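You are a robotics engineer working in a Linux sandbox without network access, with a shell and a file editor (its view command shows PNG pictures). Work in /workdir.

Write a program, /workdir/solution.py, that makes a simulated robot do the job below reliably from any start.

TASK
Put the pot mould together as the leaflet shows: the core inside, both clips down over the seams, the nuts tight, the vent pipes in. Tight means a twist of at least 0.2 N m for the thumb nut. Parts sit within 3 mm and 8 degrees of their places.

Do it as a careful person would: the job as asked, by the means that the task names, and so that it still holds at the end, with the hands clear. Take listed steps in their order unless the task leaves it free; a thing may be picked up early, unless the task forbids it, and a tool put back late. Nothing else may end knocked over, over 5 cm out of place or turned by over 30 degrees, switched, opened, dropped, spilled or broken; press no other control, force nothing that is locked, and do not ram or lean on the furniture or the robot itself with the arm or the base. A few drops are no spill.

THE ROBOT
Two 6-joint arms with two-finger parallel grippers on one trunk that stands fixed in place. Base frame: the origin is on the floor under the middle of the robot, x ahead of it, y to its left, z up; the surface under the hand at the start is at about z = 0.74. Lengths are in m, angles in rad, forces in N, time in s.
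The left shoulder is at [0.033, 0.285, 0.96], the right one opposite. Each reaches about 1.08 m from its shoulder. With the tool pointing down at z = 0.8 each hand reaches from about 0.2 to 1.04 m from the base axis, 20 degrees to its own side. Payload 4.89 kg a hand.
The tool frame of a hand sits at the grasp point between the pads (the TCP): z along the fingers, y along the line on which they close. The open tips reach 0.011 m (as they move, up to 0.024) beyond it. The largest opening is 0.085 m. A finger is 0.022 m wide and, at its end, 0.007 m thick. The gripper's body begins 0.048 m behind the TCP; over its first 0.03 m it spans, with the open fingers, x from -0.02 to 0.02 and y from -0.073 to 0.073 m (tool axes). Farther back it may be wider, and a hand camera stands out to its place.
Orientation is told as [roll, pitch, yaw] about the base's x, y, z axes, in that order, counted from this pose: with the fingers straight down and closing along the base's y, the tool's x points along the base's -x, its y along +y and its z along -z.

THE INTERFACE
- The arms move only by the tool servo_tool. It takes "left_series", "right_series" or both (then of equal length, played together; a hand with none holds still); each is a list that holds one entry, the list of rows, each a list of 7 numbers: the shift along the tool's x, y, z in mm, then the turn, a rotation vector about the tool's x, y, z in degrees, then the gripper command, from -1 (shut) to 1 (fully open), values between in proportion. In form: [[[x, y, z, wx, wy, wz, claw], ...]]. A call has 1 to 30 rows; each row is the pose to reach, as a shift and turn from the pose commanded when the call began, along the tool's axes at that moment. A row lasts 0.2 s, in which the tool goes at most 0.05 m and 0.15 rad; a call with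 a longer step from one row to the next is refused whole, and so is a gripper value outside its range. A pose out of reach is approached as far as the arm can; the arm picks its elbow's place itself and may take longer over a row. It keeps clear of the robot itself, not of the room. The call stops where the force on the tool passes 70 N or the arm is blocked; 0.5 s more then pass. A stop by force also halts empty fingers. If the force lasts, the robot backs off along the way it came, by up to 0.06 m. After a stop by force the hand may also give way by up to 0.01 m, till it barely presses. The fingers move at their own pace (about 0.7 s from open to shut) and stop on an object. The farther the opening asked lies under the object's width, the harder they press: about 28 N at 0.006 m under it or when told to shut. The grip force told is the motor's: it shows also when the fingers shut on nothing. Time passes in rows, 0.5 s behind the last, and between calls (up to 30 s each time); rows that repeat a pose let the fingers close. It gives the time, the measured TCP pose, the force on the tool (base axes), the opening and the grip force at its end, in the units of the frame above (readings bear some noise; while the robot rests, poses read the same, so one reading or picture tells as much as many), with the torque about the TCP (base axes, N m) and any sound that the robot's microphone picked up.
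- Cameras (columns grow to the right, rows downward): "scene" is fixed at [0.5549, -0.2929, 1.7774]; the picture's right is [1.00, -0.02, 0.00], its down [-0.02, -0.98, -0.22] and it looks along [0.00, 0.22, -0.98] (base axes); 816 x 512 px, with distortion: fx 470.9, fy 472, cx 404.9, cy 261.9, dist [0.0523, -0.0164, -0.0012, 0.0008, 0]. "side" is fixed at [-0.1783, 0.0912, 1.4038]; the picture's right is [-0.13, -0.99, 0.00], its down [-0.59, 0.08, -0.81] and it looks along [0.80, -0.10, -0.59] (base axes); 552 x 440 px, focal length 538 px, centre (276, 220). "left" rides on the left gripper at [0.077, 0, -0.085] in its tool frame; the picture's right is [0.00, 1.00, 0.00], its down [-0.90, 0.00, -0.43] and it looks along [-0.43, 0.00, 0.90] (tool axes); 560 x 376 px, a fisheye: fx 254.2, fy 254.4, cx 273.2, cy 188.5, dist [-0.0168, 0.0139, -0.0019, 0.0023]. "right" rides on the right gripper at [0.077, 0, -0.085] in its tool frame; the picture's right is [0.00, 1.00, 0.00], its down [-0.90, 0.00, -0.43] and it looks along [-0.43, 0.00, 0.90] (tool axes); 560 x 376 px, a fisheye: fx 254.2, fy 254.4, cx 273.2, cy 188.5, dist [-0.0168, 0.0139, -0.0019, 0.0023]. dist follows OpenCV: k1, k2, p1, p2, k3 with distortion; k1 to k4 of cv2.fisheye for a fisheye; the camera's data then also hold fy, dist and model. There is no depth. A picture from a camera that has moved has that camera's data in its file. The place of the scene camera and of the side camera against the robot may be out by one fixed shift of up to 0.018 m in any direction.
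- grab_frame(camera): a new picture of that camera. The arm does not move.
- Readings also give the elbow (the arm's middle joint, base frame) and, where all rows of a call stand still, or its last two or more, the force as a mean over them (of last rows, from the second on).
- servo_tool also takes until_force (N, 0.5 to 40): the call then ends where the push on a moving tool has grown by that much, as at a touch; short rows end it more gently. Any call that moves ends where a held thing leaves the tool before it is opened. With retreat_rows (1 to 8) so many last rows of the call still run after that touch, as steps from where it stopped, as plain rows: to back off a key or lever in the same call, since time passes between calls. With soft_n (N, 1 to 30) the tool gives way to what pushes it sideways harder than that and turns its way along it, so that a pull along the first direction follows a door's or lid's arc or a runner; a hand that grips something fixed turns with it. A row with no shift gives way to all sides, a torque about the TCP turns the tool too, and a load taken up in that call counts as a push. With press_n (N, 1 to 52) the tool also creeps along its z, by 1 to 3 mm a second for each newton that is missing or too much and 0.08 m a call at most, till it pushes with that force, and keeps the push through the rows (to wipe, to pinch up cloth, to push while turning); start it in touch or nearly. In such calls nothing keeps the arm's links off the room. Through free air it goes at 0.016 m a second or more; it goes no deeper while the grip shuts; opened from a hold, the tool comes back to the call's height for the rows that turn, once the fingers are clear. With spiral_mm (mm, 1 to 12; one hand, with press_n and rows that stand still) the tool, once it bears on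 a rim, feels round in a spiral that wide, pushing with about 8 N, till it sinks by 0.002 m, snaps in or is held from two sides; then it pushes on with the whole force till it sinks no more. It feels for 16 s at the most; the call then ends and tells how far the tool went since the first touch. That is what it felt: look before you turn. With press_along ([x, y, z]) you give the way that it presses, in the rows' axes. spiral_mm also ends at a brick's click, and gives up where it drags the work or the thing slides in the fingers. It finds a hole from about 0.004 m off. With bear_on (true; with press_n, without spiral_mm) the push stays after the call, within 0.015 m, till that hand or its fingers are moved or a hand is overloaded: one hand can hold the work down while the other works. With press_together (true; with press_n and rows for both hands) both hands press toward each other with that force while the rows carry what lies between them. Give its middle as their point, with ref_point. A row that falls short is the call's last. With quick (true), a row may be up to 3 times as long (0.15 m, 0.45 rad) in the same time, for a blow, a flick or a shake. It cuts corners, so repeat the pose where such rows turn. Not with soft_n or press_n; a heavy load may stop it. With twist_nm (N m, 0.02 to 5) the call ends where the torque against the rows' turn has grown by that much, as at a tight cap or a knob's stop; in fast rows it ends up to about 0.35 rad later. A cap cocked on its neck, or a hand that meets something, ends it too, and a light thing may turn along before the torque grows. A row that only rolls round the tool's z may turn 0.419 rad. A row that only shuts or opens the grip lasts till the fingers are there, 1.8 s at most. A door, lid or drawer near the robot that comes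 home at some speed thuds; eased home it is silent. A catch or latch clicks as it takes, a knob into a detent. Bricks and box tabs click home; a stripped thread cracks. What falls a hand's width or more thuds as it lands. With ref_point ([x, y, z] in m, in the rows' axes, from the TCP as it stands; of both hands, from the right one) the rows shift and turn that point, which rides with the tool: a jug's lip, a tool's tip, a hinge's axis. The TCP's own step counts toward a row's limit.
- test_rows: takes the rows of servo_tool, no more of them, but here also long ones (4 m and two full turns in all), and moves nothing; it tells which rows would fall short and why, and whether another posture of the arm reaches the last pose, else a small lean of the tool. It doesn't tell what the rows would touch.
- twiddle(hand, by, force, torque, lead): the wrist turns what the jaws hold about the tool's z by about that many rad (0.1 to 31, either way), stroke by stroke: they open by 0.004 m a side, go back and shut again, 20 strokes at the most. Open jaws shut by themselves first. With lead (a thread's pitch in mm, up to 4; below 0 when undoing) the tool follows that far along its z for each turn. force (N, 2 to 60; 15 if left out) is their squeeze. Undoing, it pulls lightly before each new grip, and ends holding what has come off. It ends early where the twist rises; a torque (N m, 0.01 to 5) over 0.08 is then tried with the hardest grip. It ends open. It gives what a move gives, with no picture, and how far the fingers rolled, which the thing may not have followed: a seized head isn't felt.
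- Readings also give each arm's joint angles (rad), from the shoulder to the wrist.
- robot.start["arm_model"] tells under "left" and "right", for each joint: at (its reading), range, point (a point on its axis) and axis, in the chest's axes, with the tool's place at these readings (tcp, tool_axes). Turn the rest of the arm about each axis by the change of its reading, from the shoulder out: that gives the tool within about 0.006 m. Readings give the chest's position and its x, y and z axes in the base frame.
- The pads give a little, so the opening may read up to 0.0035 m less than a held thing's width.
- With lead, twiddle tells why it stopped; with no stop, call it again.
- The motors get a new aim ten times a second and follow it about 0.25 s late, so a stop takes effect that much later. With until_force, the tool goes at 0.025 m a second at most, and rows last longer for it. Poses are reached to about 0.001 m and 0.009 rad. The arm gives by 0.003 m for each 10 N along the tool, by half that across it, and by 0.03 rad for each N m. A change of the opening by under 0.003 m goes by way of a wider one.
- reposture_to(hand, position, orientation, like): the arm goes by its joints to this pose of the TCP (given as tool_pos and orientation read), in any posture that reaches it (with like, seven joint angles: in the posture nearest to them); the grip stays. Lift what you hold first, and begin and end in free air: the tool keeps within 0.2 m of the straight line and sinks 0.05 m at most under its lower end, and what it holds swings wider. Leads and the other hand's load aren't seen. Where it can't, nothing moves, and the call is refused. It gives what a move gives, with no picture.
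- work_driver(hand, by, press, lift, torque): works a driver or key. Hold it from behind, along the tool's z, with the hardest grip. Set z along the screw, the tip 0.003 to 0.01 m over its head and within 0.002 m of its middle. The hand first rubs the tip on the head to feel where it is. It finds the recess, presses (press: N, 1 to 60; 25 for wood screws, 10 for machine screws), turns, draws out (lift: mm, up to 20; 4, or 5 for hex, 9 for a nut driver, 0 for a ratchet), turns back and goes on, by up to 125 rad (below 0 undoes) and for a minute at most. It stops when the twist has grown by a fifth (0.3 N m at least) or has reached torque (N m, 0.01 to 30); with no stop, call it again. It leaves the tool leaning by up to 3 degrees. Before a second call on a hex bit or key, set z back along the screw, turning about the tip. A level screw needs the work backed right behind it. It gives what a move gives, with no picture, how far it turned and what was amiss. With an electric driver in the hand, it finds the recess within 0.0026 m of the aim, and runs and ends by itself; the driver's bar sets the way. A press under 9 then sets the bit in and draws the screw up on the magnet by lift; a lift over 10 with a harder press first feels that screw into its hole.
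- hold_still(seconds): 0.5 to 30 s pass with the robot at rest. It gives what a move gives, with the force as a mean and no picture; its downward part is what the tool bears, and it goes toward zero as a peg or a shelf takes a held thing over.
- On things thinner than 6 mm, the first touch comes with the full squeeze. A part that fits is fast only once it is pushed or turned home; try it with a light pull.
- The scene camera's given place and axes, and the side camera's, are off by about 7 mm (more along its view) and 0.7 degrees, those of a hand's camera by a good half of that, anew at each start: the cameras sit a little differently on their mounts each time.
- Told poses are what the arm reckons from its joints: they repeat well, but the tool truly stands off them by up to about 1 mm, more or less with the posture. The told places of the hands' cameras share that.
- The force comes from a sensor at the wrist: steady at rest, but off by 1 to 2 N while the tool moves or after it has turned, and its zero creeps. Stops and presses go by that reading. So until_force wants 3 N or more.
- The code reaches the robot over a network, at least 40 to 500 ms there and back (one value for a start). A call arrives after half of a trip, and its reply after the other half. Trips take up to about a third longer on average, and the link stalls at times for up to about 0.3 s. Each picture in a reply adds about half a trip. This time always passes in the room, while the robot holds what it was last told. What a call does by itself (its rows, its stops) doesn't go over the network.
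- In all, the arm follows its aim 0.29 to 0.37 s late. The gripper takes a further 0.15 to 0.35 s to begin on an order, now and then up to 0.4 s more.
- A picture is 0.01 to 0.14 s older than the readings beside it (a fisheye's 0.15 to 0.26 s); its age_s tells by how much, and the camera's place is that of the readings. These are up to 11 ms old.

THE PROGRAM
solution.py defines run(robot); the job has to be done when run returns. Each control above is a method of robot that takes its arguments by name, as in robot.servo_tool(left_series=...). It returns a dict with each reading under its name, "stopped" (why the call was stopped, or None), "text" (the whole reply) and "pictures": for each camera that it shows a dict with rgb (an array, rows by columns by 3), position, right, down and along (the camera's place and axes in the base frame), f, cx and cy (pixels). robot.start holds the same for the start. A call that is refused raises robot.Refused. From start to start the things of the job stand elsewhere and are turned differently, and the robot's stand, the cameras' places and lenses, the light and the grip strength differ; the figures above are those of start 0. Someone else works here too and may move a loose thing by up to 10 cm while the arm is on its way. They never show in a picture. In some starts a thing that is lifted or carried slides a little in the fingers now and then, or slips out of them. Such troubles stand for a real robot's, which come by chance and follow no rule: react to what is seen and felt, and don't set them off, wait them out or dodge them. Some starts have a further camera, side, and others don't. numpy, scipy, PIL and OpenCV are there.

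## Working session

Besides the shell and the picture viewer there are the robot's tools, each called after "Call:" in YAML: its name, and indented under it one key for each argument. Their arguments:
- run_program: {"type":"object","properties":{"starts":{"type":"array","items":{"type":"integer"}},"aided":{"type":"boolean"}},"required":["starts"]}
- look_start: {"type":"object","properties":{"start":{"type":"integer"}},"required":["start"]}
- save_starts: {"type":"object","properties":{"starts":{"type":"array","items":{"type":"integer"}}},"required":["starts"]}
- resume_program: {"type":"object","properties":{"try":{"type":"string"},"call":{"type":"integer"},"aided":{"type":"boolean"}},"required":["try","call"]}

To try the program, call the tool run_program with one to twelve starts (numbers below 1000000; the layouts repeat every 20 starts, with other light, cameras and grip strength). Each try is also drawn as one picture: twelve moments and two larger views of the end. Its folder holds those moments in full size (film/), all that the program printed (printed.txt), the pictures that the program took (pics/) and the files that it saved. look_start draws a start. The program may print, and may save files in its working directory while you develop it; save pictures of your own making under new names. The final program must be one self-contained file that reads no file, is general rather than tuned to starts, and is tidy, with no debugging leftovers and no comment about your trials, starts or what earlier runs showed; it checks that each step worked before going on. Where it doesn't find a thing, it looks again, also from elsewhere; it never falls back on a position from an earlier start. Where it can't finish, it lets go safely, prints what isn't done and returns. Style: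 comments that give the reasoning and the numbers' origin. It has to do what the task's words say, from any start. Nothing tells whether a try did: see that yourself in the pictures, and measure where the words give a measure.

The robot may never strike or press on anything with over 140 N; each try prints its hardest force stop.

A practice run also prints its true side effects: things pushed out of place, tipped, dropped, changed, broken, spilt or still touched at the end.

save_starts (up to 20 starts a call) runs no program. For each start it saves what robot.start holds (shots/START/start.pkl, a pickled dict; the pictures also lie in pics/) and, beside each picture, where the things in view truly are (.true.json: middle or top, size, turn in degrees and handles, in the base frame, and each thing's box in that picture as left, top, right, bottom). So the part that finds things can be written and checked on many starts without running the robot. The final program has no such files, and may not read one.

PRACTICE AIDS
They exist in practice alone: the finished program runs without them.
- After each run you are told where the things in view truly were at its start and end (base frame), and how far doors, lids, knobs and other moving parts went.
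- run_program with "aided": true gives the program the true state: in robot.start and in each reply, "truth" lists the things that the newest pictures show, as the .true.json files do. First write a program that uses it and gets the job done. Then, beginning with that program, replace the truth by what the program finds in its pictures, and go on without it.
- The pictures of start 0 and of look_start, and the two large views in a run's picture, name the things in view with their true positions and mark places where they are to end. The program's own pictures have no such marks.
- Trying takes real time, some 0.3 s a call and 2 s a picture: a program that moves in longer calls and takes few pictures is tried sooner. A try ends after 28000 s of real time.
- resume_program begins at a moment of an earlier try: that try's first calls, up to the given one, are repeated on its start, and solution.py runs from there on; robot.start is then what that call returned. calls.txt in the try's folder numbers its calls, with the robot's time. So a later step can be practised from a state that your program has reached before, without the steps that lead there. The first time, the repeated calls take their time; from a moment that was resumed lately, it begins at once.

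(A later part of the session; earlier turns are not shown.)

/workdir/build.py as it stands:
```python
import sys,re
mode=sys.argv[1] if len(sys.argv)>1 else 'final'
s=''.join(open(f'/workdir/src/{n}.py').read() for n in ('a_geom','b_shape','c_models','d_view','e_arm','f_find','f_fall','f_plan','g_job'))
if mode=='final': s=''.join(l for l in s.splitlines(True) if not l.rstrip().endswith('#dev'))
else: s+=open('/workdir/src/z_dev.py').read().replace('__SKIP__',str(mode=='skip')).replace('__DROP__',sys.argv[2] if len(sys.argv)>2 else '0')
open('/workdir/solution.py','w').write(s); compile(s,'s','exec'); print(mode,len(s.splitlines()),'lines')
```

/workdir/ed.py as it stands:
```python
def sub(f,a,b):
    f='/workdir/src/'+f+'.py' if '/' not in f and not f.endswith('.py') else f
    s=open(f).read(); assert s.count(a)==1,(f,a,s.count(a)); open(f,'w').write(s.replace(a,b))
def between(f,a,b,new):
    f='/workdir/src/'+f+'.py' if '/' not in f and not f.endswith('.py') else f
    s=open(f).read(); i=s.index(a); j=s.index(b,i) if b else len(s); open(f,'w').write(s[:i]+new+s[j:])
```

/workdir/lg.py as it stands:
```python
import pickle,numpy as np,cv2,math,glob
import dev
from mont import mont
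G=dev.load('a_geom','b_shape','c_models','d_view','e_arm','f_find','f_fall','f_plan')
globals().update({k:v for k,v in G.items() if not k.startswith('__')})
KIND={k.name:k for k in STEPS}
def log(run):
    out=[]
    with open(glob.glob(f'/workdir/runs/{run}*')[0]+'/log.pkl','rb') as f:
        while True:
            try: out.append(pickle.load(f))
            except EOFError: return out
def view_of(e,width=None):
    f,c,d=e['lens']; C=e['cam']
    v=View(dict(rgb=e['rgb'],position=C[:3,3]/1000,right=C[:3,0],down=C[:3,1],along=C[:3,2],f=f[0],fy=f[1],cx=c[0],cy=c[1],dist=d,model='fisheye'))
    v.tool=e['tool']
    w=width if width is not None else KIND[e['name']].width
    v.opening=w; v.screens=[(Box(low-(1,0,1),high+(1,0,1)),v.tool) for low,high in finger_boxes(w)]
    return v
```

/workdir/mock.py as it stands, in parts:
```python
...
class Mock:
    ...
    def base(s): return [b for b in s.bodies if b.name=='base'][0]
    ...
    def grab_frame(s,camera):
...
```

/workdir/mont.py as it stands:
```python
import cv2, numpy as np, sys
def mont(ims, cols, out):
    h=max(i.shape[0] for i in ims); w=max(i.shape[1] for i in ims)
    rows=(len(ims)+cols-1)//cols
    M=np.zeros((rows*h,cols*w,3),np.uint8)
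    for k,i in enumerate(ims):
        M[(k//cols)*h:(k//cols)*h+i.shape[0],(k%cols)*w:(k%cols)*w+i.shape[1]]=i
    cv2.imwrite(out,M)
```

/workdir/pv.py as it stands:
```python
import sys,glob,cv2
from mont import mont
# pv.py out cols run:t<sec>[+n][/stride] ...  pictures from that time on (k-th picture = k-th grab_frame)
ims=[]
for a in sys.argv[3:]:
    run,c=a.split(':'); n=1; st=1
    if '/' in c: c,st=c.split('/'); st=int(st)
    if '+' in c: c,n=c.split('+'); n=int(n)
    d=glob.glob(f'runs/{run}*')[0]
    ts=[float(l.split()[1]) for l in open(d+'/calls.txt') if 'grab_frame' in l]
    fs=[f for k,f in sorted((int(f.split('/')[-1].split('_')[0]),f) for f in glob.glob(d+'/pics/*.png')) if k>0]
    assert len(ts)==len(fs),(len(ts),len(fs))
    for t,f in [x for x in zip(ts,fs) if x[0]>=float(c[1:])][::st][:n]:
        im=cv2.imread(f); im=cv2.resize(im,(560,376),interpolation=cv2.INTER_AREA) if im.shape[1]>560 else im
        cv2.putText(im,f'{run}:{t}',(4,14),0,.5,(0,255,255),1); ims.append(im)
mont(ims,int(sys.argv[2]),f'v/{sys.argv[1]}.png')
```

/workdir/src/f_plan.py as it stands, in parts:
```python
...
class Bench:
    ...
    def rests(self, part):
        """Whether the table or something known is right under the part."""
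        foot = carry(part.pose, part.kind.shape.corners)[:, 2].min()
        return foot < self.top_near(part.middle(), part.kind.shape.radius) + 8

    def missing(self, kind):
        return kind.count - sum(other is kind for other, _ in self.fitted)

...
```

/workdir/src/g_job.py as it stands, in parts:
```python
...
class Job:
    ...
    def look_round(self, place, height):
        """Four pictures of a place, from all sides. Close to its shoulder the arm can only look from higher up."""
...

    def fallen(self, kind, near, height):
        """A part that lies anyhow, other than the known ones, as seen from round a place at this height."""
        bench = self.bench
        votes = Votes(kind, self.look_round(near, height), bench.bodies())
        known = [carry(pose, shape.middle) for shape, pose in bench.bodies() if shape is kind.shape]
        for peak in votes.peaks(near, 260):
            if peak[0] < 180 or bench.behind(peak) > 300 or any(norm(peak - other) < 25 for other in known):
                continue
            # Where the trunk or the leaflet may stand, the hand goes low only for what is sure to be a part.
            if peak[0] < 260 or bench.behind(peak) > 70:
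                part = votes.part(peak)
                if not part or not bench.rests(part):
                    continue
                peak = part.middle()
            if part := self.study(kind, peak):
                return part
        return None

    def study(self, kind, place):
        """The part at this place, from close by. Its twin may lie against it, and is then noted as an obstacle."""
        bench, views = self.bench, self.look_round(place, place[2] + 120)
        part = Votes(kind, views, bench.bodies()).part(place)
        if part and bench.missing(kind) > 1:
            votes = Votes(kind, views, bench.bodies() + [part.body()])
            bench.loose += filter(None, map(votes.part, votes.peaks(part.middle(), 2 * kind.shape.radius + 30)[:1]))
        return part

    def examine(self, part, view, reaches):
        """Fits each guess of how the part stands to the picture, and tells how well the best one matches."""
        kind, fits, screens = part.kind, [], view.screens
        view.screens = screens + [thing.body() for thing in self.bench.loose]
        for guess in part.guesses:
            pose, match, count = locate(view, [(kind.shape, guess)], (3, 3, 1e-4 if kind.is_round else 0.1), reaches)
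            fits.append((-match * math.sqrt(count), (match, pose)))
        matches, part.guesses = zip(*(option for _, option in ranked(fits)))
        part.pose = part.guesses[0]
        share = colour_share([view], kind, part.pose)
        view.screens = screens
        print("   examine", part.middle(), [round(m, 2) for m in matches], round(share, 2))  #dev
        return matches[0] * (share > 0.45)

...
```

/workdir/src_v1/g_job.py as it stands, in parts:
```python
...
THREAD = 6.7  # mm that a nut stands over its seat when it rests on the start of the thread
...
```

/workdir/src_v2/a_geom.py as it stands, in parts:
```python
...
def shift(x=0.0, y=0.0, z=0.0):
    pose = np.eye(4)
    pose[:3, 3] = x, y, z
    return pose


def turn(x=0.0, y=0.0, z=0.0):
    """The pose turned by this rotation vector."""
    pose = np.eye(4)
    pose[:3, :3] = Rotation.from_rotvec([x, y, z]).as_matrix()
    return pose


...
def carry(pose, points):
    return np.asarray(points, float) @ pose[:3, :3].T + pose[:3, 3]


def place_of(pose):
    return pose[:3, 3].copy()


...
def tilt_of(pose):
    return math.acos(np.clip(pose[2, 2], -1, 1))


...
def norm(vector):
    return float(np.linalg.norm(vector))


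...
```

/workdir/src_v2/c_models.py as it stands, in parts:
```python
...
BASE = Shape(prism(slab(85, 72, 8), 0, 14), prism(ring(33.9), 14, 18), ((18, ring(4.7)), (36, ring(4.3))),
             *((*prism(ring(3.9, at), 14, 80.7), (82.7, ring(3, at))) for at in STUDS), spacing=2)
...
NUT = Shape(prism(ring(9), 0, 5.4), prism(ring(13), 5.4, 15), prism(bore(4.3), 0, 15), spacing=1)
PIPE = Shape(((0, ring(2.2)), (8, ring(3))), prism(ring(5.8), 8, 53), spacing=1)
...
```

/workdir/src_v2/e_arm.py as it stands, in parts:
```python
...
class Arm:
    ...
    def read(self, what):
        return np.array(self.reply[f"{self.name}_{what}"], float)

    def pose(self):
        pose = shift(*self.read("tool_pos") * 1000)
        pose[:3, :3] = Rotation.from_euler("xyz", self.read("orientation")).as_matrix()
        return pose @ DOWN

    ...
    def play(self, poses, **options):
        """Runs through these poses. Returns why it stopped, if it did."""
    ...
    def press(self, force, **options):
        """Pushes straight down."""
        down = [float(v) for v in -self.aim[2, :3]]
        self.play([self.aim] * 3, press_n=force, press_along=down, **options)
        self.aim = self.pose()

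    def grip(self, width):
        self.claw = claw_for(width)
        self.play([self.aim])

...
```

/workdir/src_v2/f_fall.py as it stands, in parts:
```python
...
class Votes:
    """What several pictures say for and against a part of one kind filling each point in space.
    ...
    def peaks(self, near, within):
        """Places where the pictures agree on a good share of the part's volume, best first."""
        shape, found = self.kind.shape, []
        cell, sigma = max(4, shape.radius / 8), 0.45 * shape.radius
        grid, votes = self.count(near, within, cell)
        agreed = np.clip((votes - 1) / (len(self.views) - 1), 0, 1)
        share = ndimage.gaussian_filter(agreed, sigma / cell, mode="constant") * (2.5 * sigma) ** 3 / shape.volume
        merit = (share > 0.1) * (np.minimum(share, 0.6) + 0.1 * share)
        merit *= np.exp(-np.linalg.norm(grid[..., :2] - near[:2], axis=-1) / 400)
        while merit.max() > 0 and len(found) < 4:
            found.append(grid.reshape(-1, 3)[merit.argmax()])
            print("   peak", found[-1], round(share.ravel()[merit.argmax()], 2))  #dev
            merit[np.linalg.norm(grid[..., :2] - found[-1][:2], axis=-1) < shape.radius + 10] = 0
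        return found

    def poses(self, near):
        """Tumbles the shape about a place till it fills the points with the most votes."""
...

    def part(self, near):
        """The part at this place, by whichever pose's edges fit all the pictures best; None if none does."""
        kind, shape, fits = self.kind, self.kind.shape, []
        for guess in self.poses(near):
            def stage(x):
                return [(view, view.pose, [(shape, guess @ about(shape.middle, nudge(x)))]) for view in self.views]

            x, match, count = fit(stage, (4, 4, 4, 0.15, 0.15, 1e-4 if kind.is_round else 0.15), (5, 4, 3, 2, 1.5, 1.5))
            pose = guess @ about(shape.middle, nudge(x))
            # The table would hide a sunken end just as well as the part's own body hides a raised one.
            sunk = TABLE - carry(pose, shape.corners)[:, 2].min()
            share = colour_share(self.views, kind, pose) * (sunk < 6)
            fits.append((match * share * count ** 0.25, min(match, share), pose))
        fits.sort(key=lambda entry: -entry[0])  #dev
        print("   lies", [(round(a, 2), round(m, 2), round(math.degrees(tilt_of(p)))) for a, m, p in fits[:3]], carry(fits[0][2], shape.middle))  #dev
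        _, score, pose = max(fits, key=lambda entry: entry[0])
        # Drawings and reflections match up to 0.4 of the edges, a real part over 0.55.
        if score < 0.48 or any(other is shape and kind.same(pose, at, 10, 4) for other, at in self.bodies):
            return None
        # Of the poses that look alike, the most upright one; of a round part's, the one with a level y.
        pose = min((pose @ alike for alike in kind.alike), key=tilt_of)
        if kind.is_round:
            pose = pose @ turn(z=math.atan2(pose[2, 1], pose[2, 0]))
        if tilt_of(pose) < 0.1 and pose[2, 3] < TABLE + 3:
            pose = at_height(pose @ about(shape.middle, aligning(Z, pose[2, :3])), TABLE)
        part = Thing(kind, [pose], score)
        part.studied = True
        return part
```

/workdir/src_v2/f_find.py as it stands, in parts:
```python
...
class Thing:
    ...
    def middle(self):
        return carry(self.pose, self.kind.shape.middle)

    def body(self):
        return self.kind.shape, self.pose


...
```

```bash
cd /workdir && python3 - <<'E'
from ed import *
between('src/e_arm.py','    def press(self','    def grip(','''    def press(self, force, **options):
        """Pushes straight down and eases off again: each newton has taken the commanded pose 0.42 mm deeper."""
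        down = [float(v) for v in -self.aim[2, :3]]
        self.play([self.aim] * 3, press_n=force, press_along=down, **options)
        self.aim = shift(z=-0.42 * max(0, self.read("force")[2])) @ self.pose()
        self.play([self.pose()] * 2)

''')
E
awk '/== pipe/{p=1} p' runs/016_start78/dev.txt | cut -c1-150 | head -90; grep -n "" runs/016_start79/calls.txt | awk '$2>395 && $2<430' | cut -d: -f2 | tr '\n' ';'; sed -n 1,60p src/f_fall.py
```

```text
== pipe t 895
   high base 0.79 2356
   examine [ 565.7 -167.7  778.5] [0.98] 0.56
   plan [5.9, 5.9, 12.0, 12.0]
   examine [ 565.6 -167.4  778.5] [0.82] 0.84
   plan [5.9, 5.9, 12.0, 12.0]
   held [-0.7  0.2 57.2] 0.64 w 11.9
   INJECT 0.71 [-79.1 -63.4  44. ]
Trying again: injected drop.
== pipe t 922
   base [-0.2  0.8] 0.77 1831
   peak [729.2 -53.  782. ] 2.34
   peak [ 741.2 -153.   766. ] 1.34
   peak [729.2 -13.  790. ] 0.72
   peak [ 753.2 -189.   754. ] 0.56
   lies [(1.17, 0.25, 153), (1.12, 0.24, 27)] [729.2 -52.5 785.8]
   lies [(1.06, 0.26, 152), (0.0, 0.0, 28)] [ 746.2 -152.   760.7]
   lies [(1.5, 0.33, 61), (1.33, 0.29, 125), (1.19, 0.25, 153)] [729.  -40.5 785.1]
   lies [(1.16, 0.27, 31), (1.06, 0.26, 152), (0.0, 0.0, 25)] [ 747.5 -155.8  758.6]
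   high base 0.78 2140
   examine [ 565.4 -223.8  778.5] [0.97] 0.55
   lies [(3.12, 0.7, 0), (2.62, 0.69, 180)] [ 565.3 -223.5  778.1]
   plan [6.8, 6.8]
   move right seat [ 0.  0. 57.] 12 leans 0 0
   held [-0.9  0.2 56.9] 0.63 w 11.9
   in hand [ 0.2  0.  -0.2] 0.2 0.76
   base [ 0.7 -0.5] 0.79 1718
   in hand [-0.1 -0.  -0.2] -0.1 0.59
   base [-0.1  0.3] 0.71 1501
   down [ 0.3  0.2 -0.2]
   press [ 0.4  0.3 -0.2]
   base [-0.2 -0.1] 0.77 1579
   after [ 1.1  0.1 -0.2  0. ] 0.9 0.8
== pipe t 1018
   high base 0.73 2393
   base [-0.1 -0.1] 0.78 2429
   peak [581.8 -60.3 762. ] 0.96
   peak [ 741.8 -156.3  766. ] 2.46
   peak [729.8 -56.3 782. ] 2.2
   peak [ 745.8 -196.3  758. ] 1.02
   lies [(4.46, 0.94, 90), (3.76, 0.87, 88)] [586.3 -62.1 758.2]
   base [-0.   0.6] 0.73 1826
   lies [(2.23, 0.47, 68), (2.03, 0.43, 119), (1.8, 0.4, 42)] [584.6 -66.4 768.5]
   lies [(0.0, 0.0, 142), (0.0, 0.0, 38)] [ 747.1 -148.8  745.4]
   lies [(2.21, 0.52, 18), (2.07, 0.57, 19), (2.07, 0.48, 45)] [727.4 -69.9 789.3]
   lies [(2.41, 0.59, 91), (1.93, 0.45, 38), (1.81, 0.43, 38)] [ 743.5 -167.4  755.6]
   high base 0.8 2036
   base [ 0.1 -0.5] 0.8 2113
   peak [729.7 -52.  782. ] 2.91
   peak [585.7 -60.  762. ] 0.54
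   peak [717.7 -16.  798. ] 0.78
   peak [765.7 -64.  754. ] 0.85
   lies [(1.74, 0.37, 44), (1.64, 0.37, 24), (1.23, 0.27, 157)] [730.3 -60.3 779. ]
   lies [(4.09, 0.9, 90), (3.41, 0.83, 90)] [586.1 -62.6 759.4]
   base [-0.1  0.2] 0.72 1826
   lies [(2.38, 0.5, 69), (2.11, 0.44, 119), (1.95, 0.42, 41)] [584.7 -66.9 767.4]
   move right seat [15.2  8.8 37.5] 11.6 leans 28 60
Trying again: the fingers did not close on the pipe.
== pipe t 1177
   base [ 0.  -0.1] 0.75 1986
   peak [728.7 -54.9 782. ] 1.69
   peak [724.7 -14.9 790. ] 0.6
   peak [ 736.7 -150.9  770. ] 0.84
   peak [572.7 -70.9 766. ] 0.37
   lies [(2.15, 0.51, 25), (1.79, 0.4, 155), (1.29, 0.29, 151)] [734.1 -63.8 781.4]
   lies [(1.91, 0.42, 90), (1.87, 0.45, 80), (1.84, 0.43, 26)] [729.1 -43.4 787.9]
   lies [(1.18, 0.28, 148), (0.0, 0.0, 31)] [ 747.3 -152.9  764.1]
   lies [(2.72, 0.58, 76), (2.37, 0.51, 108), (2.25, 0.49, 55)] [572.8 -73.3 762.3]
   base [0.  0.5] 0.75 1846
   lies [(2.35, 0.53, 73), (2.21, 0.49, 67), (2.12, 0.48, 105)] [572.8 -72.5 760.9]
   move right (array([ 356.5, -110.5,  745.8]), 90) [21.9 -0.  26.8] 11.6 leans 10 8
   held [-25.6   0.5  24.8] 0.19 w 11.9
== pipe t 1271
   peak [344.4 -86.9 750. ] 0.82
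   peak [512.4 -70.9 814. ] 0.41
   peak [324.4 -54.9 746. ] 0.2
   peak [480.4 -46.9 814. ] 0.2
   lies [(4.23, 0.88, 90), (3.54, 0.78, 90)] [342.5 -85.5 746.2]
   move right seat [20.5 -0.  41.2] 11.6 leans 45 45
   held [-14.3   1.1  44.5] 0.34 w 11.9
   INJECT 0.71 [ 3.6 93.3 72.1]
Trying again: injected drop.
== pipe t 1340
   base [ 0.3 -0.4] 0.83 1959
   peak [ 390.  -171.7  750. ] 0.68
   peak [ 378.  -207.7  746. ] 0.36
   peak [478.    0.3 782. ] 0.14
   peak [654.  -11.7 854. ] 0.19
   lies [(4.59, 0.94, 90), (3.85, 0.84, 90)] [ 386.2 -185.6  746. ]
   move right seat [20.5  0.  41.2] 11.6 leans 45 45
177 397.1 s servo_tool;178 397.3 s grab_frame;179 397.6 s test_rows;180 400.9 s servo_tool;181 401.1 s grab_frame;182 401.4 s test_rows;183 404.7 s servo_tool;184 404.9 s grab_frame;185 405.3 s test_rows;186 408.5 s servo_tool;187 408.7 s grab_frame;188 415.9 s test_rows;189 419.9 s servo_tool;190 421.2 s servo_tool;191 423.1 s servo_tool;192 424.7 s servo_tool;193 426.3 s servo_tool;194 426.6 s test_rows;

# ---------------------------------------------------------------- finding what has fallen


class Votes:
    """What several pictures say for and against a part of one kind filling each point in space.

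    This needs no guess of how the part lies or of what it lies on.
    """

    def __init__(self, kind, views, bodies):
        self.kind, self.views, self.bodies = kind, [copy.copy(view) for view in views], bodies
        self.sheets = [self._sheet(view) for view in views]
        for view in self.views:
            view.screens = view.screens + bodies

    def _sheet(self, view):
        """Each pixel's vote, and how far the camera sees there before something known is in the way."""
        eye, mask = place_of(view.pose), self.kind.masks(view)[0]
        depth, unsure = np.full(mask.shape, np.inf, np.float32), np.zeros(mask.shape, np.uint8)
        for shape, pose in self.bodies:
            points = carry(pose, shape.outside)
            points = points[view.inside(view.pixels(points), 0)]
            if len(points):
                layer, distances = np.full_like(depth, np.inf), np.linalg.norm(points - eye, axis=1)
                np.minimum.at(layer, tuple(np.int32(np.round(view.pixels(points))).T[::-1]), distances)
                layer = ndimage.minimum_filter(layer, int(shape.grain * view.focal[0] / distances.min()) + 2)
                depth = np.minimum(depth, layer)
                unsure |= np.isfinite(layer) & mask & (shape is self.kind.shape)
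        for box in finger_boxes(view.opening):
            corners = view.pixels(carry(view.tool, points_in(box[None])))
            cv2.fillConvexPoly(unsure, cv2.convexHull(np.int32(corners)), 1)
        # A patch too large for the part is the floor or the like, and may hide it.
        _, patches, sizes, _ = cv2.connectedComponentsWithStats(np.uint8(mask & (unsure == 0)))
        widest = 3.5 * self.kind.shape.radius * view.focal[0] / (eye[2] - TABLE - 80)
        unsure |= mask & (sizes[:, 2:4].max(1) > widest)[patches]
        return np.where(unsure | ~view.inside(np.indices(view.size).T), 0, np.where(mask, 1, -1.5)), depth

    def count(self, near, within, cell):
        """A grid of points up to 140 mm over the table, and the votes for each."""
        axes = [np.arange(c - within, c + within, cell) for c in near[:2]]
        heights = np.arange(max(near[2] - within, TABLE - 2.5 * cell), min(near[2] + within, TABLE + 140), cell)
        grid = np.stack(np.meshgrid(*axes, heights, indexing="ij"), -1)
        votes = np.zeros(grid.shape[:3])
        for view, (vote, depth) in zip(self.views, self.sheets):
            at = tuple(np.moveaxis(np.clip(np.round(view.pixels(grid)), 0, view.size - 1).astype(int), -1, 0)[::-1])
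            votes += vote[at] * (np.linalg.norm(grid - place_of(view.pose), axis=-1) < depth[at] + 4)
        free = (votes > -4) & (grid[..., 2] > TABLE)
        for shape, pose in self.bodies:
            free[free] = ~shape.holds(carry(inv(pose), grid[free]))
        return grid, np.where(free, votes, -4)

    def peaks(self, near, within):
        """Places where the pictures agree on a good share of the part's volume, best first."""
        shape, found = self.kind.shape, []
        cell, sigma = max(4, shape.radius / 8), 0.45 * shape.radius
        grid, votes = self.count(near, within, cell)
        agreed = np.clip((votes - 1) / (len(self.views) - 1), 0, 1)
        share = ndimage.gaussian_filter(agreed, sigma / cell, mode="constant") * (2.5 * sigma) ** 3 / shape.volume
```

```bash
cd /workdir && grep grab_frame runs/016_start78/calls.txt | awk '$2>1018 && $2<1100 {printf "%s ", $2}'; python3 pv.py a 4 016_start78:t1033+8
```

```text
1024.2 1028.4 1030.0 1036.1 1039.4 1042.7 1046.0 1061.3 1064.6 1067.9 1071.2 1092.2 1093.8 
```

View /workdir/v/a.png

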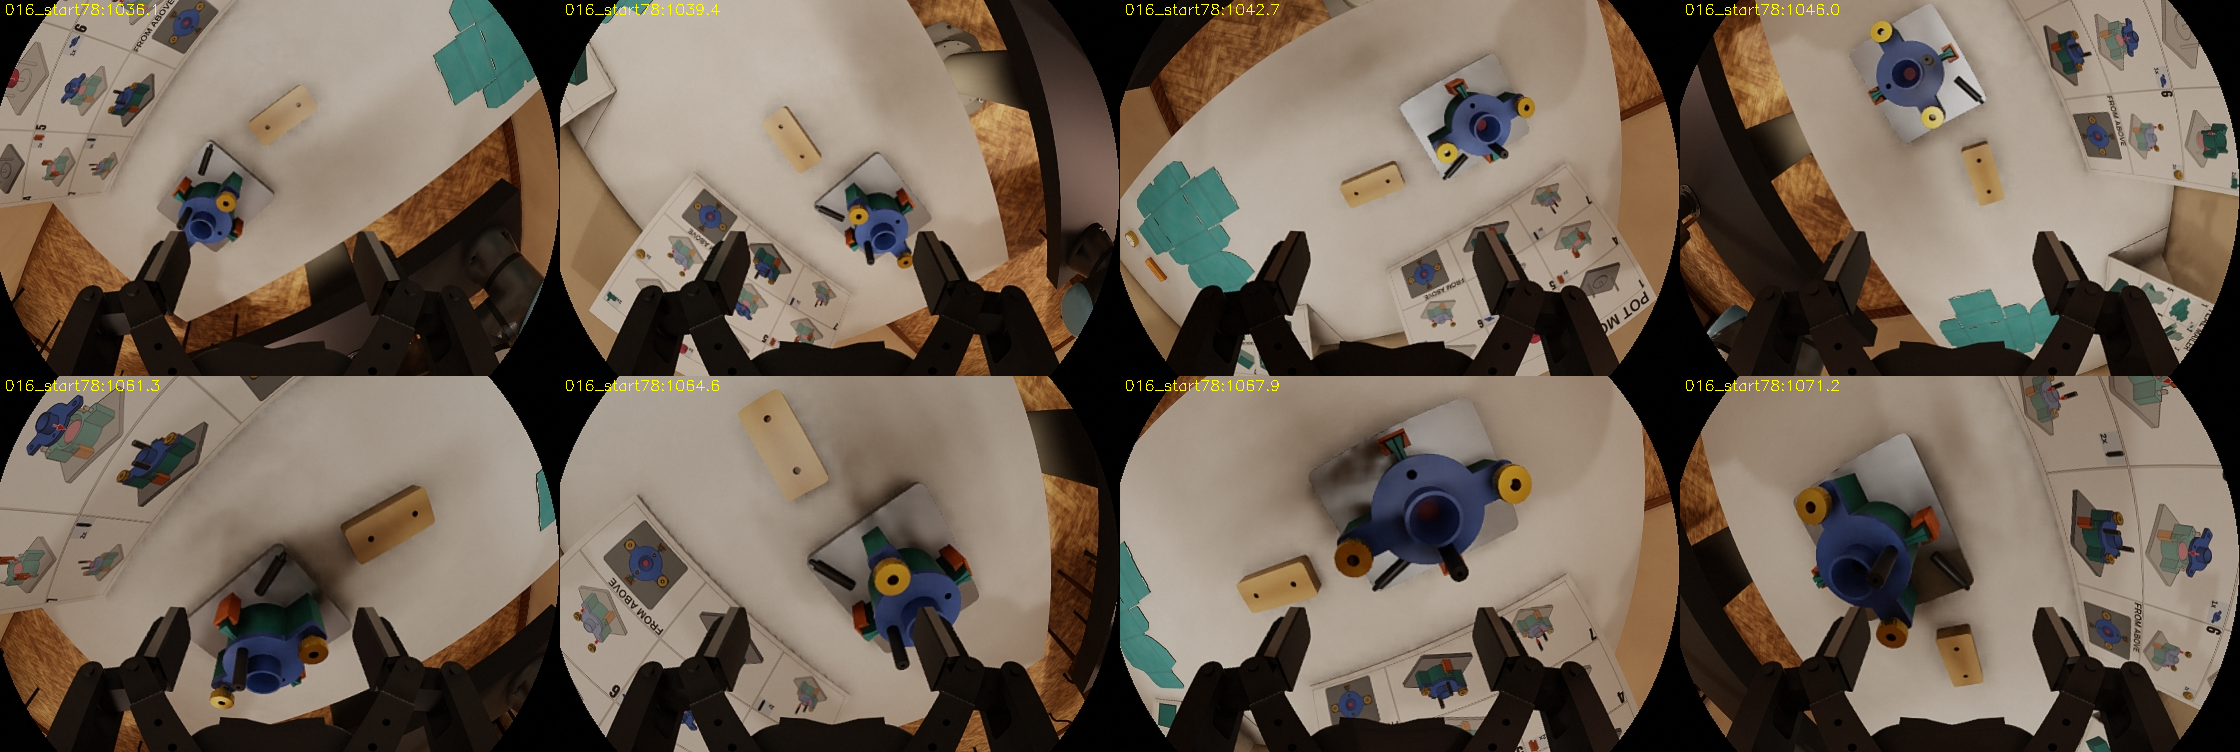

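```bash
cd /workdir && python3 - <<'E'
from ed import *
sub('src/f_fall.py','''    def part(self, near):
        """The part at this place, by whichever pose's edges fit all the pictures best; None if none does."""
        kind, shape, fits = self.kind, self.kind.shape, []
        for guess in self.poses(near):''','''    def part(self, near, guesses=()):
        """The part at this place, by whichever pose's edges fit all the pictures best; None if none does."""
        kind, shape, fits = self.kind, self.kind.shape, []
        for guess in (*guesses, *self.poses(near)):''')
sub('src/f_fall.py','len(found) < 4','len(found) < 7')
between('src/g_job.py','    def fallen(self','    def examine(','''    def fallen(self, kind, near, height):
        """A part that lies anyhow, other than the known ones, as seen from round a place at this height."""
        bench, unclear = self.bench, []
        votes = Votes(kind, self.look_round(near, height), bench.bodies())
        known = [carry(pose, shape.middle) for shape, pose in bench.bodies() if shape is kind.shape]
        for peak in votes.peaks(near, 260):
            behind = bench.behind(peak)
            if peak[0] < 180 or behind > 300 or any(norm(peak - other) < 25 for other in known):
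                continue
            rough = votes.part(peak)
            # The leaflet's foot is 150 mm or more behind the base, and its black print can pass for a pipe.
            if rough and bench.rests(rough) and (rough.score > 0.7 or kind.shape is not PIPE or behind < 130):
                if part := self.study(kind, rough.middle(), rough.guesses):
                    return part
            elif peak[0] > 260 and behind < 70:  # the hand goes low on a mere hint only clear of trunk and leaflet
                unclear.append(peak)
        return next(filter(None, (self.study(kind, peak) for peak in unclear[:2])), None)

    def study(self, kind, place, guesses=()):
        """The part at this place, from close by. Its twin may lie against it, and is then noted as an obstacle."""
        bench, views = self.bench, self.look_round(place, place[2] + 120)
        part = Votes(kind, views, bench.bodies()).part(place, guesses)
        if part and bench.missing(kind) > 1:
            votes = Votes(kind, views, bench.bodies() + [part.body()])
            bench.loose += filter(None, map(votes.part, votes.peaks(part.middle(), 2 * kind.shape.radius + 30)[:1]))
        return part

''')
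E
cat > t_pipe.py <<'E'
from lg import *
import time
np.set_printoptions(precision=1,suppress=True,linewidth=200,legacy='1.25')
L=log('016_start78'); R=[e for e in L if e['stage']=='round']
groups=[R[i:i+4] for i in range(0,len(R),4)]
def bodies(base,pipe):
    b=[(BASE,base)]
    for k in STEPS[:-1]:
        for s in (k.seat,turn(z=math.pi)@k.seat)[:k.count]: b.append((k.shape,base@(shift(z=THREAD) if k.shape is NUT else turn())@s))
    return b+[(PIPE,e['pose']) for e in L if e['name']=='pipe' and e['stage']=='after'][:pipe]
P=KIND['pipe']
for i,g in enumerate(groups):
    t=[(np.round(np.array(t['centre'])*1000),t['tilt']) for t in g[0]['truth'] if t['name']=='vent pipe']
    print(i,g[0]['n'],place_of(g[0]['tool']),t)
import sys
far,close_=map(int,sys.argv[1:3])
V=lambda i: Votes(P,[view_of(e,85) for e in groups[i]],bodies(groups[i][0]['pose'],1))
t=time.time(); r=V(far).part(np.array([582,-60,762.])); print(time.time()-t,r.score)
p=V(close_).part(r.middle(),r.guesses); print(p and (p.middle(),p.score,tilt_of(p.pose)))
E
OMP_NUM_THREADS=1 python3 t_pipe.py 0 1 2>&1 | tail -32
```

```text
1 33 [376.5   8.4 891.8] [(array([ 567., -166.,  778.]), 0), (array([ 566., -222.,  778.]), 0)]
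2 45 [592.7 -30.1 940. ] [(array([ 567., -166.,  778.]), 0), (array([ 566., -222.,  778.]), 0)]
3 49 [592.7 -29.7 945.9] [(array([ 567., -166.,  778.]), 0), (array([ 566., -222.,  778.]), 0)]
4 58 [ 379.4 -101.8  879.9] [(array([ 567., -166.,  778.]), 0), (array([ 566., -222.,  778.]), 0)]
5 63 [435.4 -72.2 940.1] [(array([ 567., -166.,  778.]), 0), (array([ 566., -222.,  778.]), 0)]
6 67 [436.1 -70.9 878.2] [(array([ 567., -166.,  778.]), 0), (array([ 566., -222.,  778.]), 0)]
7 78 [570.5 -29.4 939.9] [(array([ 567., -166.,  778.]), 0), (array([ 566., -222.,  778.]), 0)]
8 82 [573.1 -27.1 939.2] [(array([ 567., -166.,  778.]), 0), (array([ 566., -222.,  778.]), 0)]
9 93 [ 515.  -119.3  939.3] [(array([ 567., -166.,  778.]), 0), (array([ 566., -222.,  778.]), 0)]
10 97 [ 527.  -119.4  885.8] [(array([ 567., -166.,  778.]), 0), (array([ 566., -222.,  778.]), 0)]
11 106 [ 439.2 -312.5  867.6] [(array([ 567., -166.,  778.]), 0), (array([ 566., -222.,  778.]), 0)]
12 111 [409.  -80.7 939.4] [(array([ 567., -166.,  778.]), 0), (array([ 566., -222.,  778.]), 0)]
13 115 [409.5 -80.1 879.4] [(array([ 567., -166.,  778.]), 0), (array([ 566., -222.,  778.]), 0)]
14 126 [ 628.9 -103.4  940.1] [(array([597., -81., 780.]), 0), (array([ 566., -222.,  778.]), 0)]
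15 132 [ 591.3 -253.   899. ] [(array([597., -81., 780.]), 0), (array([ 566., -222.,  778.]), 0)]
16 143 [ 560.2 -168.4 1040.5] [(array([587., -61., 760.]), 90), (array([552.,  -7., 830.]), 0)]
17 147 [618.8 -82.7 902.1] [(array([587., -61., 760.]), 90), (array([552.,  -7., 830.]), 0)]
18 153 [ 556.   -28.6 1039.9] [(array([587., -61., 760.]), 90), (array([552.,  -7., 830.]), 0)]
19 157 [618.4 -83.2 901.8] [(array([587., -61., 760.]), 90), (array([552.,  -7., 830.]), 0)]
20 161 [616.3 -87.9 939.9] [(array([574., -71., 760.]), 90), (array([552.,  -7., 830.]), 0)]
21 165 [604.9 -94.4 901.6] [(array([574., -71., 760.]), 90), (array([552.,  -7., 830.]), 0)]
22 170 [ 379.9 -101.   939.8] [(array([343., -85., 746.]), 90), (array([552.,  -7., 830.]), 0)]
23 174 [ 379.6 -101.7  869.7] [(array([343., -85., 746.]), 90), (array([552.,  -7., 830.]), 0)]
24 179 [461.4 -50.5 939.4] [(array([ 387., -185.,  746.]), 90), (array([552.,  -7., 830.]), 0)]
25 183 [ 421.  -194.8  878.4] [(array([ 387., -185.,  746.]), 90), (array([552.,  -7., 830.]), 0)]
26 191 [557.8 -28.7 939.8] [(array([493., -15., 830.]), 0), (array([552.,  -6., 830.]), 0)]
   lies [(0.43, 0.23, 22), (0.37, 0.17, 158), (0.17, 0.11, 38)] [584.6 -35.5 785.2]
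Traceback (most recent call last):
  File "/workdir/t_pipe.py", line 18, in <module>
    t=time.time(); r=V(far).part(np.array([582,-60,762.])); print(time.time()-t,r.score)
                                                                                ^^^^^^^
AttributeError: 'NoneType' object has no attribute 'score'
```

```bash
cd /workdir && for a in "16 17" "18 19" "20 21"; do OMP_NUM_THREADS=1 python3 t_pipe.py $a 2>&1 | tail -4; done
```

```text
   lies [(4.51, 0.94, 90), (3.76, 0.87, 88)] [586.3 -62.1 758.2]
6.437599420547485 0.9406392694063926
   lies [(4.0, 0.83, 90), (2.34, 0.49, 67), (2.25, 0.47, 108)] [586.  -62.3 760.3]
(array([586. , -62.3, 760.3]), 0.8326007127761841, 1.5789476344121682)
   lies [(4.12, 0.9, 90), (3.43, 0.84, 90)] [586.1 -62.6 759.4]
6.296324253082275 0.8978444236176195
   lies [(4.13, 0.85, 90), (2.41, 0.51, 70), (2.07, 0.44, 118)] [585.6 -62.4 759.9]
(array([585.6, -62.4, 759.9]), 0.8481988906860352, 1.5725141642894123)
   lies [(2.71, 0.58, 77), (2.29, 0.49, 108), (2.28, 0.49, 55)] [572.8 -73.2 762.1]
9.060632944107056 0.575771689414978
   lies [(3.85, 0.87, 91), (2.29, 0.52, 73), (2.24, 0.5, 69)] [573.1 -71.9 759.9]
(array([573.1, -71.9, 759.9]), 0.8703321218490601, 1.5862333463600728)
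```

```bash
cd /workdir && cat > solution.py <<'E'
def run(robot):
    s=robot.start
    print({k:s[k] for k in s if k.startswith('right_')}, s.get('stopped'))
    for c in ('right','scene'): robot.grab_frame(camera=c)
E
awk '/== clip t 357/{p=1} p' runs/016_start79/dev.txt | head -14 | cut -c1-170
```

```text
== clip t 357
   base [-0.7  1.3] 0.67 1623
   peak [689.1 -51.8 754. ] 0.11
   lies [(2.46, 0.54, 90), (0.0, 0.0, 92)] [697.9 -60.9 750. ]
   lies [(4.61, 0.78, 90), (2.98, 0.54, 88)] [696.3 -61.1 750.3]
   move right (array([427.2, 195.9, 740. ]), 0) [17.6  0.  25.5] 14.8 leans 30 60
Trying again: the fingers met something on their way to the clip.
== clip t 426
   peak [696.3 -61.1 754. ] 1.3
   peak [684.3 -29.1 754. ] 0.14
   peak [708.3 -93.1 754. ] 0.13
   peak [700.3 158.9 778. ] 0.11
   lies [(4.57, 0.78, 89), (4.3, 0.73, 91)] [696.  -61.  749.8]
   lies [(4.83, 0.82, 90), (3.87, 0.66, 90)] [696.1 -61.  750.7]
```

Call:
resume_program:
  try: "016_start79"
  call: 191

```text
start 79: the program ran to its end; ended at 424 s after 2 calls; force stops 0; side effects: none; picture: runs/021_start79/film.png
truly, at the start (base frame, m): mould base middle [0.455, 0.01, 0.781], turned -5.0 degrees; mould core middle [0.387, 0.212, 0.759], turned -103.0 degrees; mould half middle [0.41, 0.32, 0.765], turned -96.0 degrees; seam clip middle [0.506, 0.119, 0.76], turned -125.0 degrees; mould half middle [0.549, 0.323, 0.765], turned 5.0 degrees; seam clip middle [0.469, 0.226, 0.76], turned 133.0 degrees; pouring plate middle [0.591, -0.24, 0.755], turned -83.0 degrees; vent pipe middle [0.449, -0.123, 0.778], turned 111.0 degrees; vent pipe middle [0.469, -0.175, 0.778], turned 111.0 degrees; thumb nut middle [0.577, 0.147, 0.747], turned 117.0 degrees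; thumb nut middle [0.367, -0.194, 0.747], turned -138.0 degrees; leaflet middle [0.78, 0.157, 0.873], turned -83.0 degrees; teal mailer left lid wing middle [0.632, -0.49, 0.741], turned to 0.0 degrees (shut 90.0, open 0.0); pipe rack middle [0.459, -0.149, 0.75], turned -69.0 degrees; teal mailer left back ear middle [0.544, -0.48, 0.741], turned to 0.0 degrees (shut 90.0, open 0.0); teal mailer left inner wall middle [0.457, -0.401, 0.741], turned to 0.0 degrees (shut 90.0, open 0.0)
truly, at the end (base frame, m): mould base middle [0.455, 0.01, 0.781], turned -5.0 degrees; mould core middle [0.455, 0.01, 0.777], turned -108.0 degrees; mould half middle [0.418, 0.012, 0.779], turned 176.0 degrees; seam clip middle [0.697, -0.061, 0.751], turned -137.0 degrees; mould half middle [0.49, 0.007, 0.779], turned -4.0 degrees; seam clip middle [0.458, 0.067, 0.774], turned -4.0 degrees; pouring plate middle [0.591, -0.24, 0.755], turned -83.0 degrees; vent pipe middle [0.449, -0.123, 0.778], turned 111.0 degrees; vent pipe middle [0.469, -0.175, 0.778], turned 111.0 degrees; thumb nut middle [0.577, 0.147, 0.747], turned 117.0 degrees; thumb nut middle [0.367, -0.194, 0.747], turned -138.0 degrees; leaflet middle [0.782, 0.157, 0.873], turned -83.0 degrees; pipe rack middle [0.459, -0.149, 0.75], turned -69.0 degrees; teal mailer left inner wall middle [0.457, -0.401, 0.741], turned to 0.0 degrees (shut 90.0, open 0.0)
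truly, parts that move: teal mailer left lid wing turns from 90 (shut) to 0 (open) degrees: 0 at the start, 0 to 0 on the way, 0 at the end; teal mailer left back ear turns from 90 (shut) to 0 (open) degrees: 0 at the start, 0 to 0 on the way, 0 at the end; teal mailer left inner wall turns from 90 (shut) to 0 (open) degrees: 0 at the start, 0 to 0 on the way, 0 at the end; teal mailer left wall top turns from 90 (shut) to 0 (open) degrees: 0 at the start, 0 to 0 on the way, 0 at the end; teal mailer front wall turns from 90 (shut) to 0 (open) degrees: 0 at the start, 0 to 0 on the way, 0 at the end; teal mailer left front ear turns from 90 (shut) to 0 (open) degrees: -0 at the start, -0 to -0 on the way, -0 at the end; teal mailer right front ear turns from 90 (shut) to 0 (open) degrees: -0 at the start, -0 to -0 on the way, -0 at the end; teal mailer left outer wall turns from 90 (shut) to 0 (open) degrees: 0 at the start, 0 to 0 on the way, 0 at the end
{'right_tool_pos': [0.695, -0.0455, 0.7855], 'right_orientation': [0.018, -0.523, -1.503], 'right_force': [-0.1, -0.4, -0.6], 'right_ft_torque': [0.03, 0.01, 0.0], 'right_gripper_width': 0.0283, 'right_grasp_force': 0.1, 'right_joint angles': [0.503, 0.944, 0.0, 1.136, 1.861, 2.049, 2.056], 'right_elbow': [0.359, -0.248, 1.2091]} stopped in row 6 (right hand): the force on the tool changed by as much as was asked; the commanded pose now lies on the row's line, as far along as the tool got
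```

View /workdir/runs/021_start79/film.png

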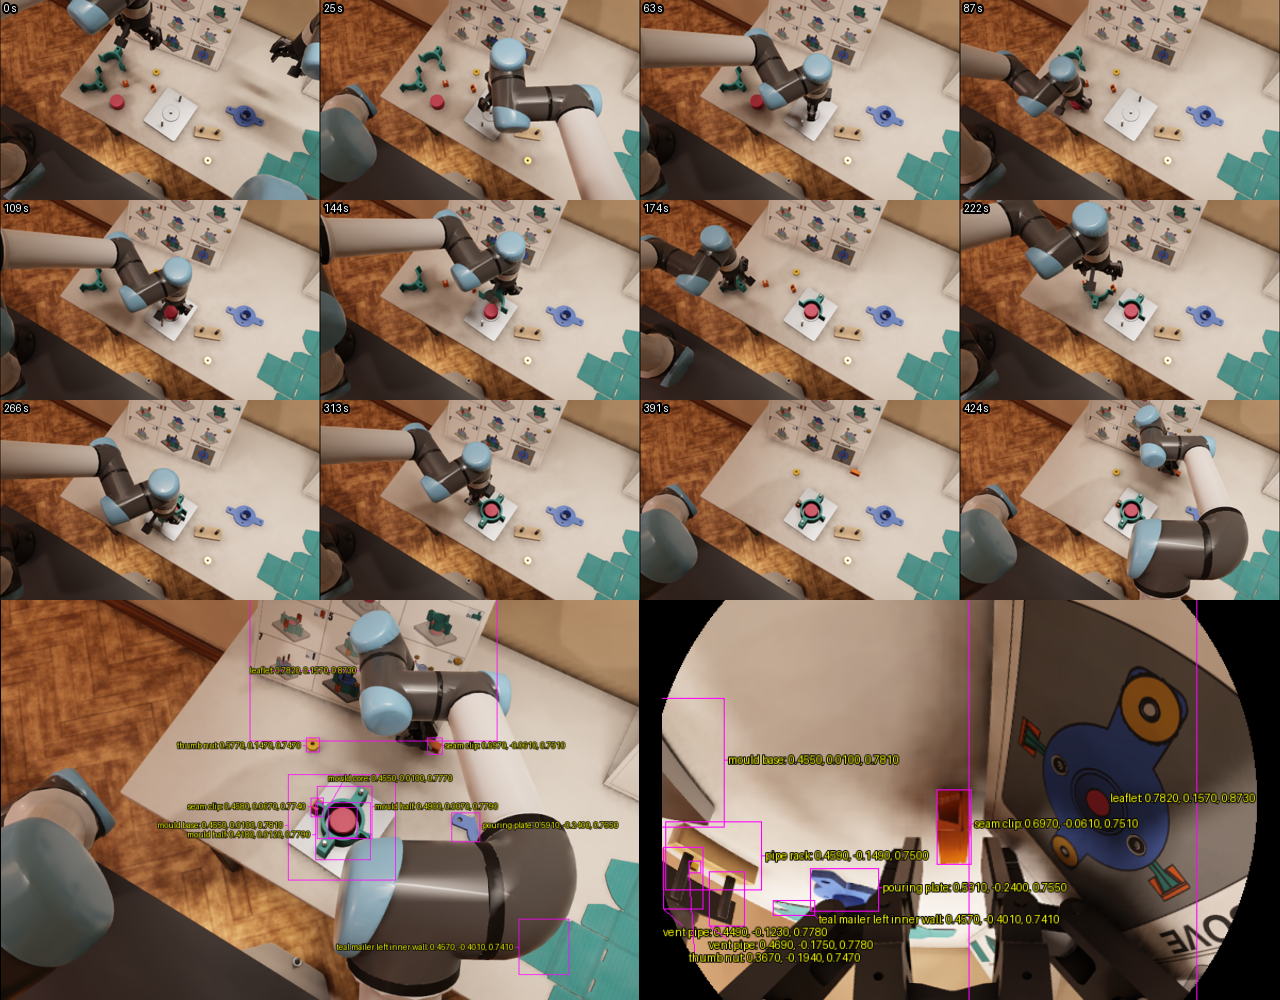

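```bash
cd /workdir && cat src/a_geom.py src/b_shape.py; python3 build.py final; awk 'length>120{print FILENAME": "FNR": "length}' solution.py | tr '\n' ' '; python3 -m pyflakes solution.py 2>&1 | head
```

```text
import contextlib
import copy
import itertools
import math

import cv2
import numpy as np
from scipy import ndimage
from scipy.optimize import least_squares
from scipy.spatial.distance import cdist
from scipy.spatial.transform import Rotation

# ---------------------------------------------------------------- poses (4 x 4, mm)

TABLE = 740.0  # height of the table top, from the task
X, Y, Z = np.eye(3)


def shift(x=0.0, y=0.0, z=0.0):
    pose = np.eye(4)
    pose[:3, 3] = x, y, z
    return pose


def turn(x=0.0, y=0.0, z=0.0):
    """The pose turned by this rotation vector."""
    pose = np.eye(4)
    pose[:3, :3] = Rotation.from_rotvec([x, y, z]).as_matrix()
    return pose


def nudge(six):
    """Three shifts and a rotation vector as one pose."""
    return shift(*six[:3]) @ turn(*six[3:])


def at_height(pose, z):
    return shift(z=z - pose[2, 3]) @ pose


def aligning(vector, target):
    """The least turn that brings one direction onto another."""
    axis = np.cross(vector, target)
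    angle = math.atan2(norm(axis), np.dot(vector, target))
    return turn(*angle * unit(axis if norm(axis) > 1e-6 else np.cross(vector, (0.6, 0.8, 0))))


def about(point, motion):
    """The motion, made about this point and not about the origin."""
    return shift(*point) @ motion @ shift(*np.negative(point))


def inv(pose):
    return np.linalg.inv(pose)


def carry(pose, points):
    return np.asarray(points, float) @ pose[:3, :3].T + pose[:3, 3]


def place_of(pose):
    return pose[:3, 3].copy()


def yaw_of(pose):
    return math.atan2(pose[1, 0], pose[0, 0])


def tilt_of(pose):
    return math.acos(np.clip(pose[2, 2], -1, 1))


def turn_of(pose):
    return Rotation.from_matrix(pose[:3, :3]).as_rotvec()


def close(pose, other, distance, angle):
    step = inv(other) @ pose
    return norm(place_of(step)) < distance and norm(turn_of(step)) < angle


def wrap(angle):
    return (angle + math.pi) % math.tau - math.pi


def norm(vector):
    return float(np.linalg.norm(vector))


def unit(vectors):
    return vectors / np.maximum(np.linalg.norm(vectors, axis=-1, keepdims=True), 1e-9)


def ranked(pairs):
    """Pairs of a cost and an option, the cheapest first."""
    return sorted(pairs, key=lambda pair: pair[0])


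# ---------------------------------------------------------------- shapes


def arc(radius, start=0.0, end=math.tau, at=(0.0, 0.0)):
    angles = np.linspace(start, end, max(4, int(abs(end - start) * 7)))
    return np.c_[np.cos(angles), np.sin(angles)] * radius + at


def ring(radius, at=(0.0, 0.0)):
    return arc(radius, at=at)[:-1]


def bore(radius, at=(0.0, 0.0)):
    """A hole: its outline runs clockwise, so that its wall faces inward."""
    return ring(radius, at)[::-1]


def is_solid(outline):
    return cv2.contourArea(np.float32(outline[:, :2]), True) > 0


def slab(half_x, half_y, corner):
    signs = ((1, 1), (-1, 1), (-1, -1), (1, -1))
    return np.vstack([arc(corner, k * math.pi / 2, (k + 1) * math.pi / 2,
                          (sx * (half_x - corner), sy * (half_y - corner)))
                      for k, (sx, sy) in enumerate(signs)])


def along(a, b, spacing):
    """Evenly spread points on the line from a to b."""
    count = max(1, round(norm(b - a) / spacing))
    return a + np.outer((np.arange(count) + 0.5) / count, b - a)


def prism(outline, low, high):
    return (low, outline), (high, outline)


class Shape:
    """A solid made of walls, each a stack of (height, outline) from the bottom up.

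    It tells which of its edges a camera sees, and what it hides.
    """

    CELL = 0.5  # mm, of the maps of its lower and upper surface

    def __init__(self, *walls, spacing=1.5):
        stacks = [np.array([np.c_[outline, np.full(len(outline), z)] for z, outline in wall]) for wall in walls]
        self.walls = [stack[k:k + 2] for stack in stacks for k in range(len(stack) - 1)]
        self.solids = [wall for wall in self.walls if is_solid(wall[0])]
        self.corners = np.vstack([rim for stack in stacks for rim in stack])
        self.low, self.high = self.corners.min(0), self.corners.max(0)
        self.middle = (self.low + self.high) / 2
        self.radius = np.linalg.norm(self.corners - self.middle, axis=1).max()
        self.edges = np.vstack([self._sample_edges(stack, spacing) for stack in stacks])
        self._map_surfaces()
        self._sample_skin()

    @staticmethod
    def _sample_edges(stack, spacing):
        """Points on a wall's edges, each with its direction and the normals of its two faces."""
        rows = []
        faces = unit(np.cross(np.roll(stack, -1, 1)[:-1] - stack[:-1], np.diff(stack, axis=0)))
        cap = np.broadcast_to((0, 0, 1), faces[0].shape)
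        for rim, below, above in zip(stack, (-cap, *faces), (*faces, cap)):
            closed = np.vstack([rim, rim[:1]])
            run = np.r_[0, np.cumsum(np.linalg.norm(np.diff(closed, axis=0), axis=1))]
            for s in np.arange(spacing / 2, run[-1], spacing):
                k = np.searchsorted(run, s) - 1
                way = unit(closed[k + 1] - closed[k])
                rows.append(np.r_[closed[k] + way * (s - run[k]), way, below[k], above[k]])
        for lower, upper, face in zip(stack, stack[1:], faces):
            for k, (a, b) in enumerate(zip(lower, upper)):
                rows += [np.r_[p, unit(b - a), face[k], face[k - 1]] for p in along(a, b, spacing)]
        return np.array(rows)

    def _map_surfaces(self):
        size = np.ceil((self.high - self.low)[:2] / self.CELL).astype(int) + 3
        self.under, self.over = np.full(size, np.inf), np.full(size, -np.inf)
        for lower, upper in self.walls:
            for f in np.linspace(0, 1, 9):
                rim = lower + f * (upper - lower)
                cells = np.zeros(size, np.uint8)
                outline = ((rim[:, :2] - self.low[:2]) / self.CELL + 1)[:, ::-1]
                cv2.fillPoly(cells, [np.round(outline * 16).astype(np.int32)], 1, shift=4)
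                if is_solid(lower):
                    inside = cv2.erode(cells, np.ones((3, 3), np.uint8)) > 0
                    self.under[inside] = np.minimum(self.under[inside], rim[0, 2])
                    self.over[inside] = np.maximum(self.over[inside], rim[0, 2])
                elif lower[0, 2] > 0:
                    self.over[cells > 0] = np.minimum(self.over[cells > 0], lower[0, 2])
                else:
                    self.under[cells > 0] = np.maximum(self.under[cells > 0], upper[0, 2])
        self.volume = np.maximum(self.over - self.under, 0).sum() * self.CELL ** 2

    def _sample_skin(self):
        """Points spread over its whole surface."""
        step = self.grain = max(1.5, self.radius / 16)
        grid = np.stack(np.meshgrid(*(np.arange(a + 0.7, b, step) for a, b in zip(self.low, self.high))), -1)
        grid = grid.reshape(-1, 3)[self.holds(grid.reshape(-1, 3))]
        buried = np.all([self.holds(grid + way * step) for way in (*np.eye(3), *-np.eye(3))], 0)
        self.skin = grid[~buried]
        cells = np.argwhere(self.over > self.under)
        cells = cells[(cells % round(step / self.CELL) == 0).all(1)]
        self.outside = np.vstack([self.skin, self.edges[::3, :3]] + [
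            np.c_[(cells - 1) * self.CELL + self.low[:2], level[tuple(cells.T)]] for level in (self.under, self.over)])

    def holds(self, points):
        """Which of these points lie inside."""
        cell = np.rint((points[..., :2] - self.low[:2]) / self.CELL + 1).astype(int)
        i = np.clip(cell[..., 0], 0, self.over.shape[0] - 1)
        j = np.clip(cell[..., 1], 0, self.over.shape[1] - 1)
        return (points[..., 2] > self.under[i, j] + 0.2) & (points[..., 2] < self.over[i, j] - 0.2)

    def hides(self, points, eye):
        """Which of these points it hides from the eye (both in its own frame)."""
        rays = unit(eye - points)
        with np.errstate(divide="ignore", invalid="ignore"):
            ends = np.stack([(self.low - points) / rays, (self.high - points) / rays])
        near = np.maximum(np.nanmax(ends.min(0), axis=1), 0.5)
        far = np.minimum(np.nanmin(ends.max(0), axis=1), np.linalg.norm(eye - points, axis=1))
        hidden = near < far
        if hidden.any():
            depth = np.linspace(near[hidden], far[hidden], 80).T[..., None]
            hidden[hidden] = self.holds(points[hidden, None] + depth * rays[hidden, None]).any(1)
        return hidden

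    def seen_edges(self, eye):
        """Points on creases and outlines that the eye sees, with their directions."""
        rays = eye - self.edges[:, :3]
        first = (rays * self.edges[:, 6:9]).sum(1) > 0
        second = (rays * self.edges[:, 9:12]).sum(1) > 0
        crease = (self.edges[:, 6:9] * self.edges[:, 9:12]).sum(1) < 0.85
        edges = self.edges[(first != second) | (first & crease)]
        edges = edges[~self.hides(edges[:, :3], eye)]
        return edges[:, :3], edges[:, 3:6]


final 1726 lines
solution.py: 1175: 126 solution.py: 1631: 121 
python3.13: No module named pyflakes
```

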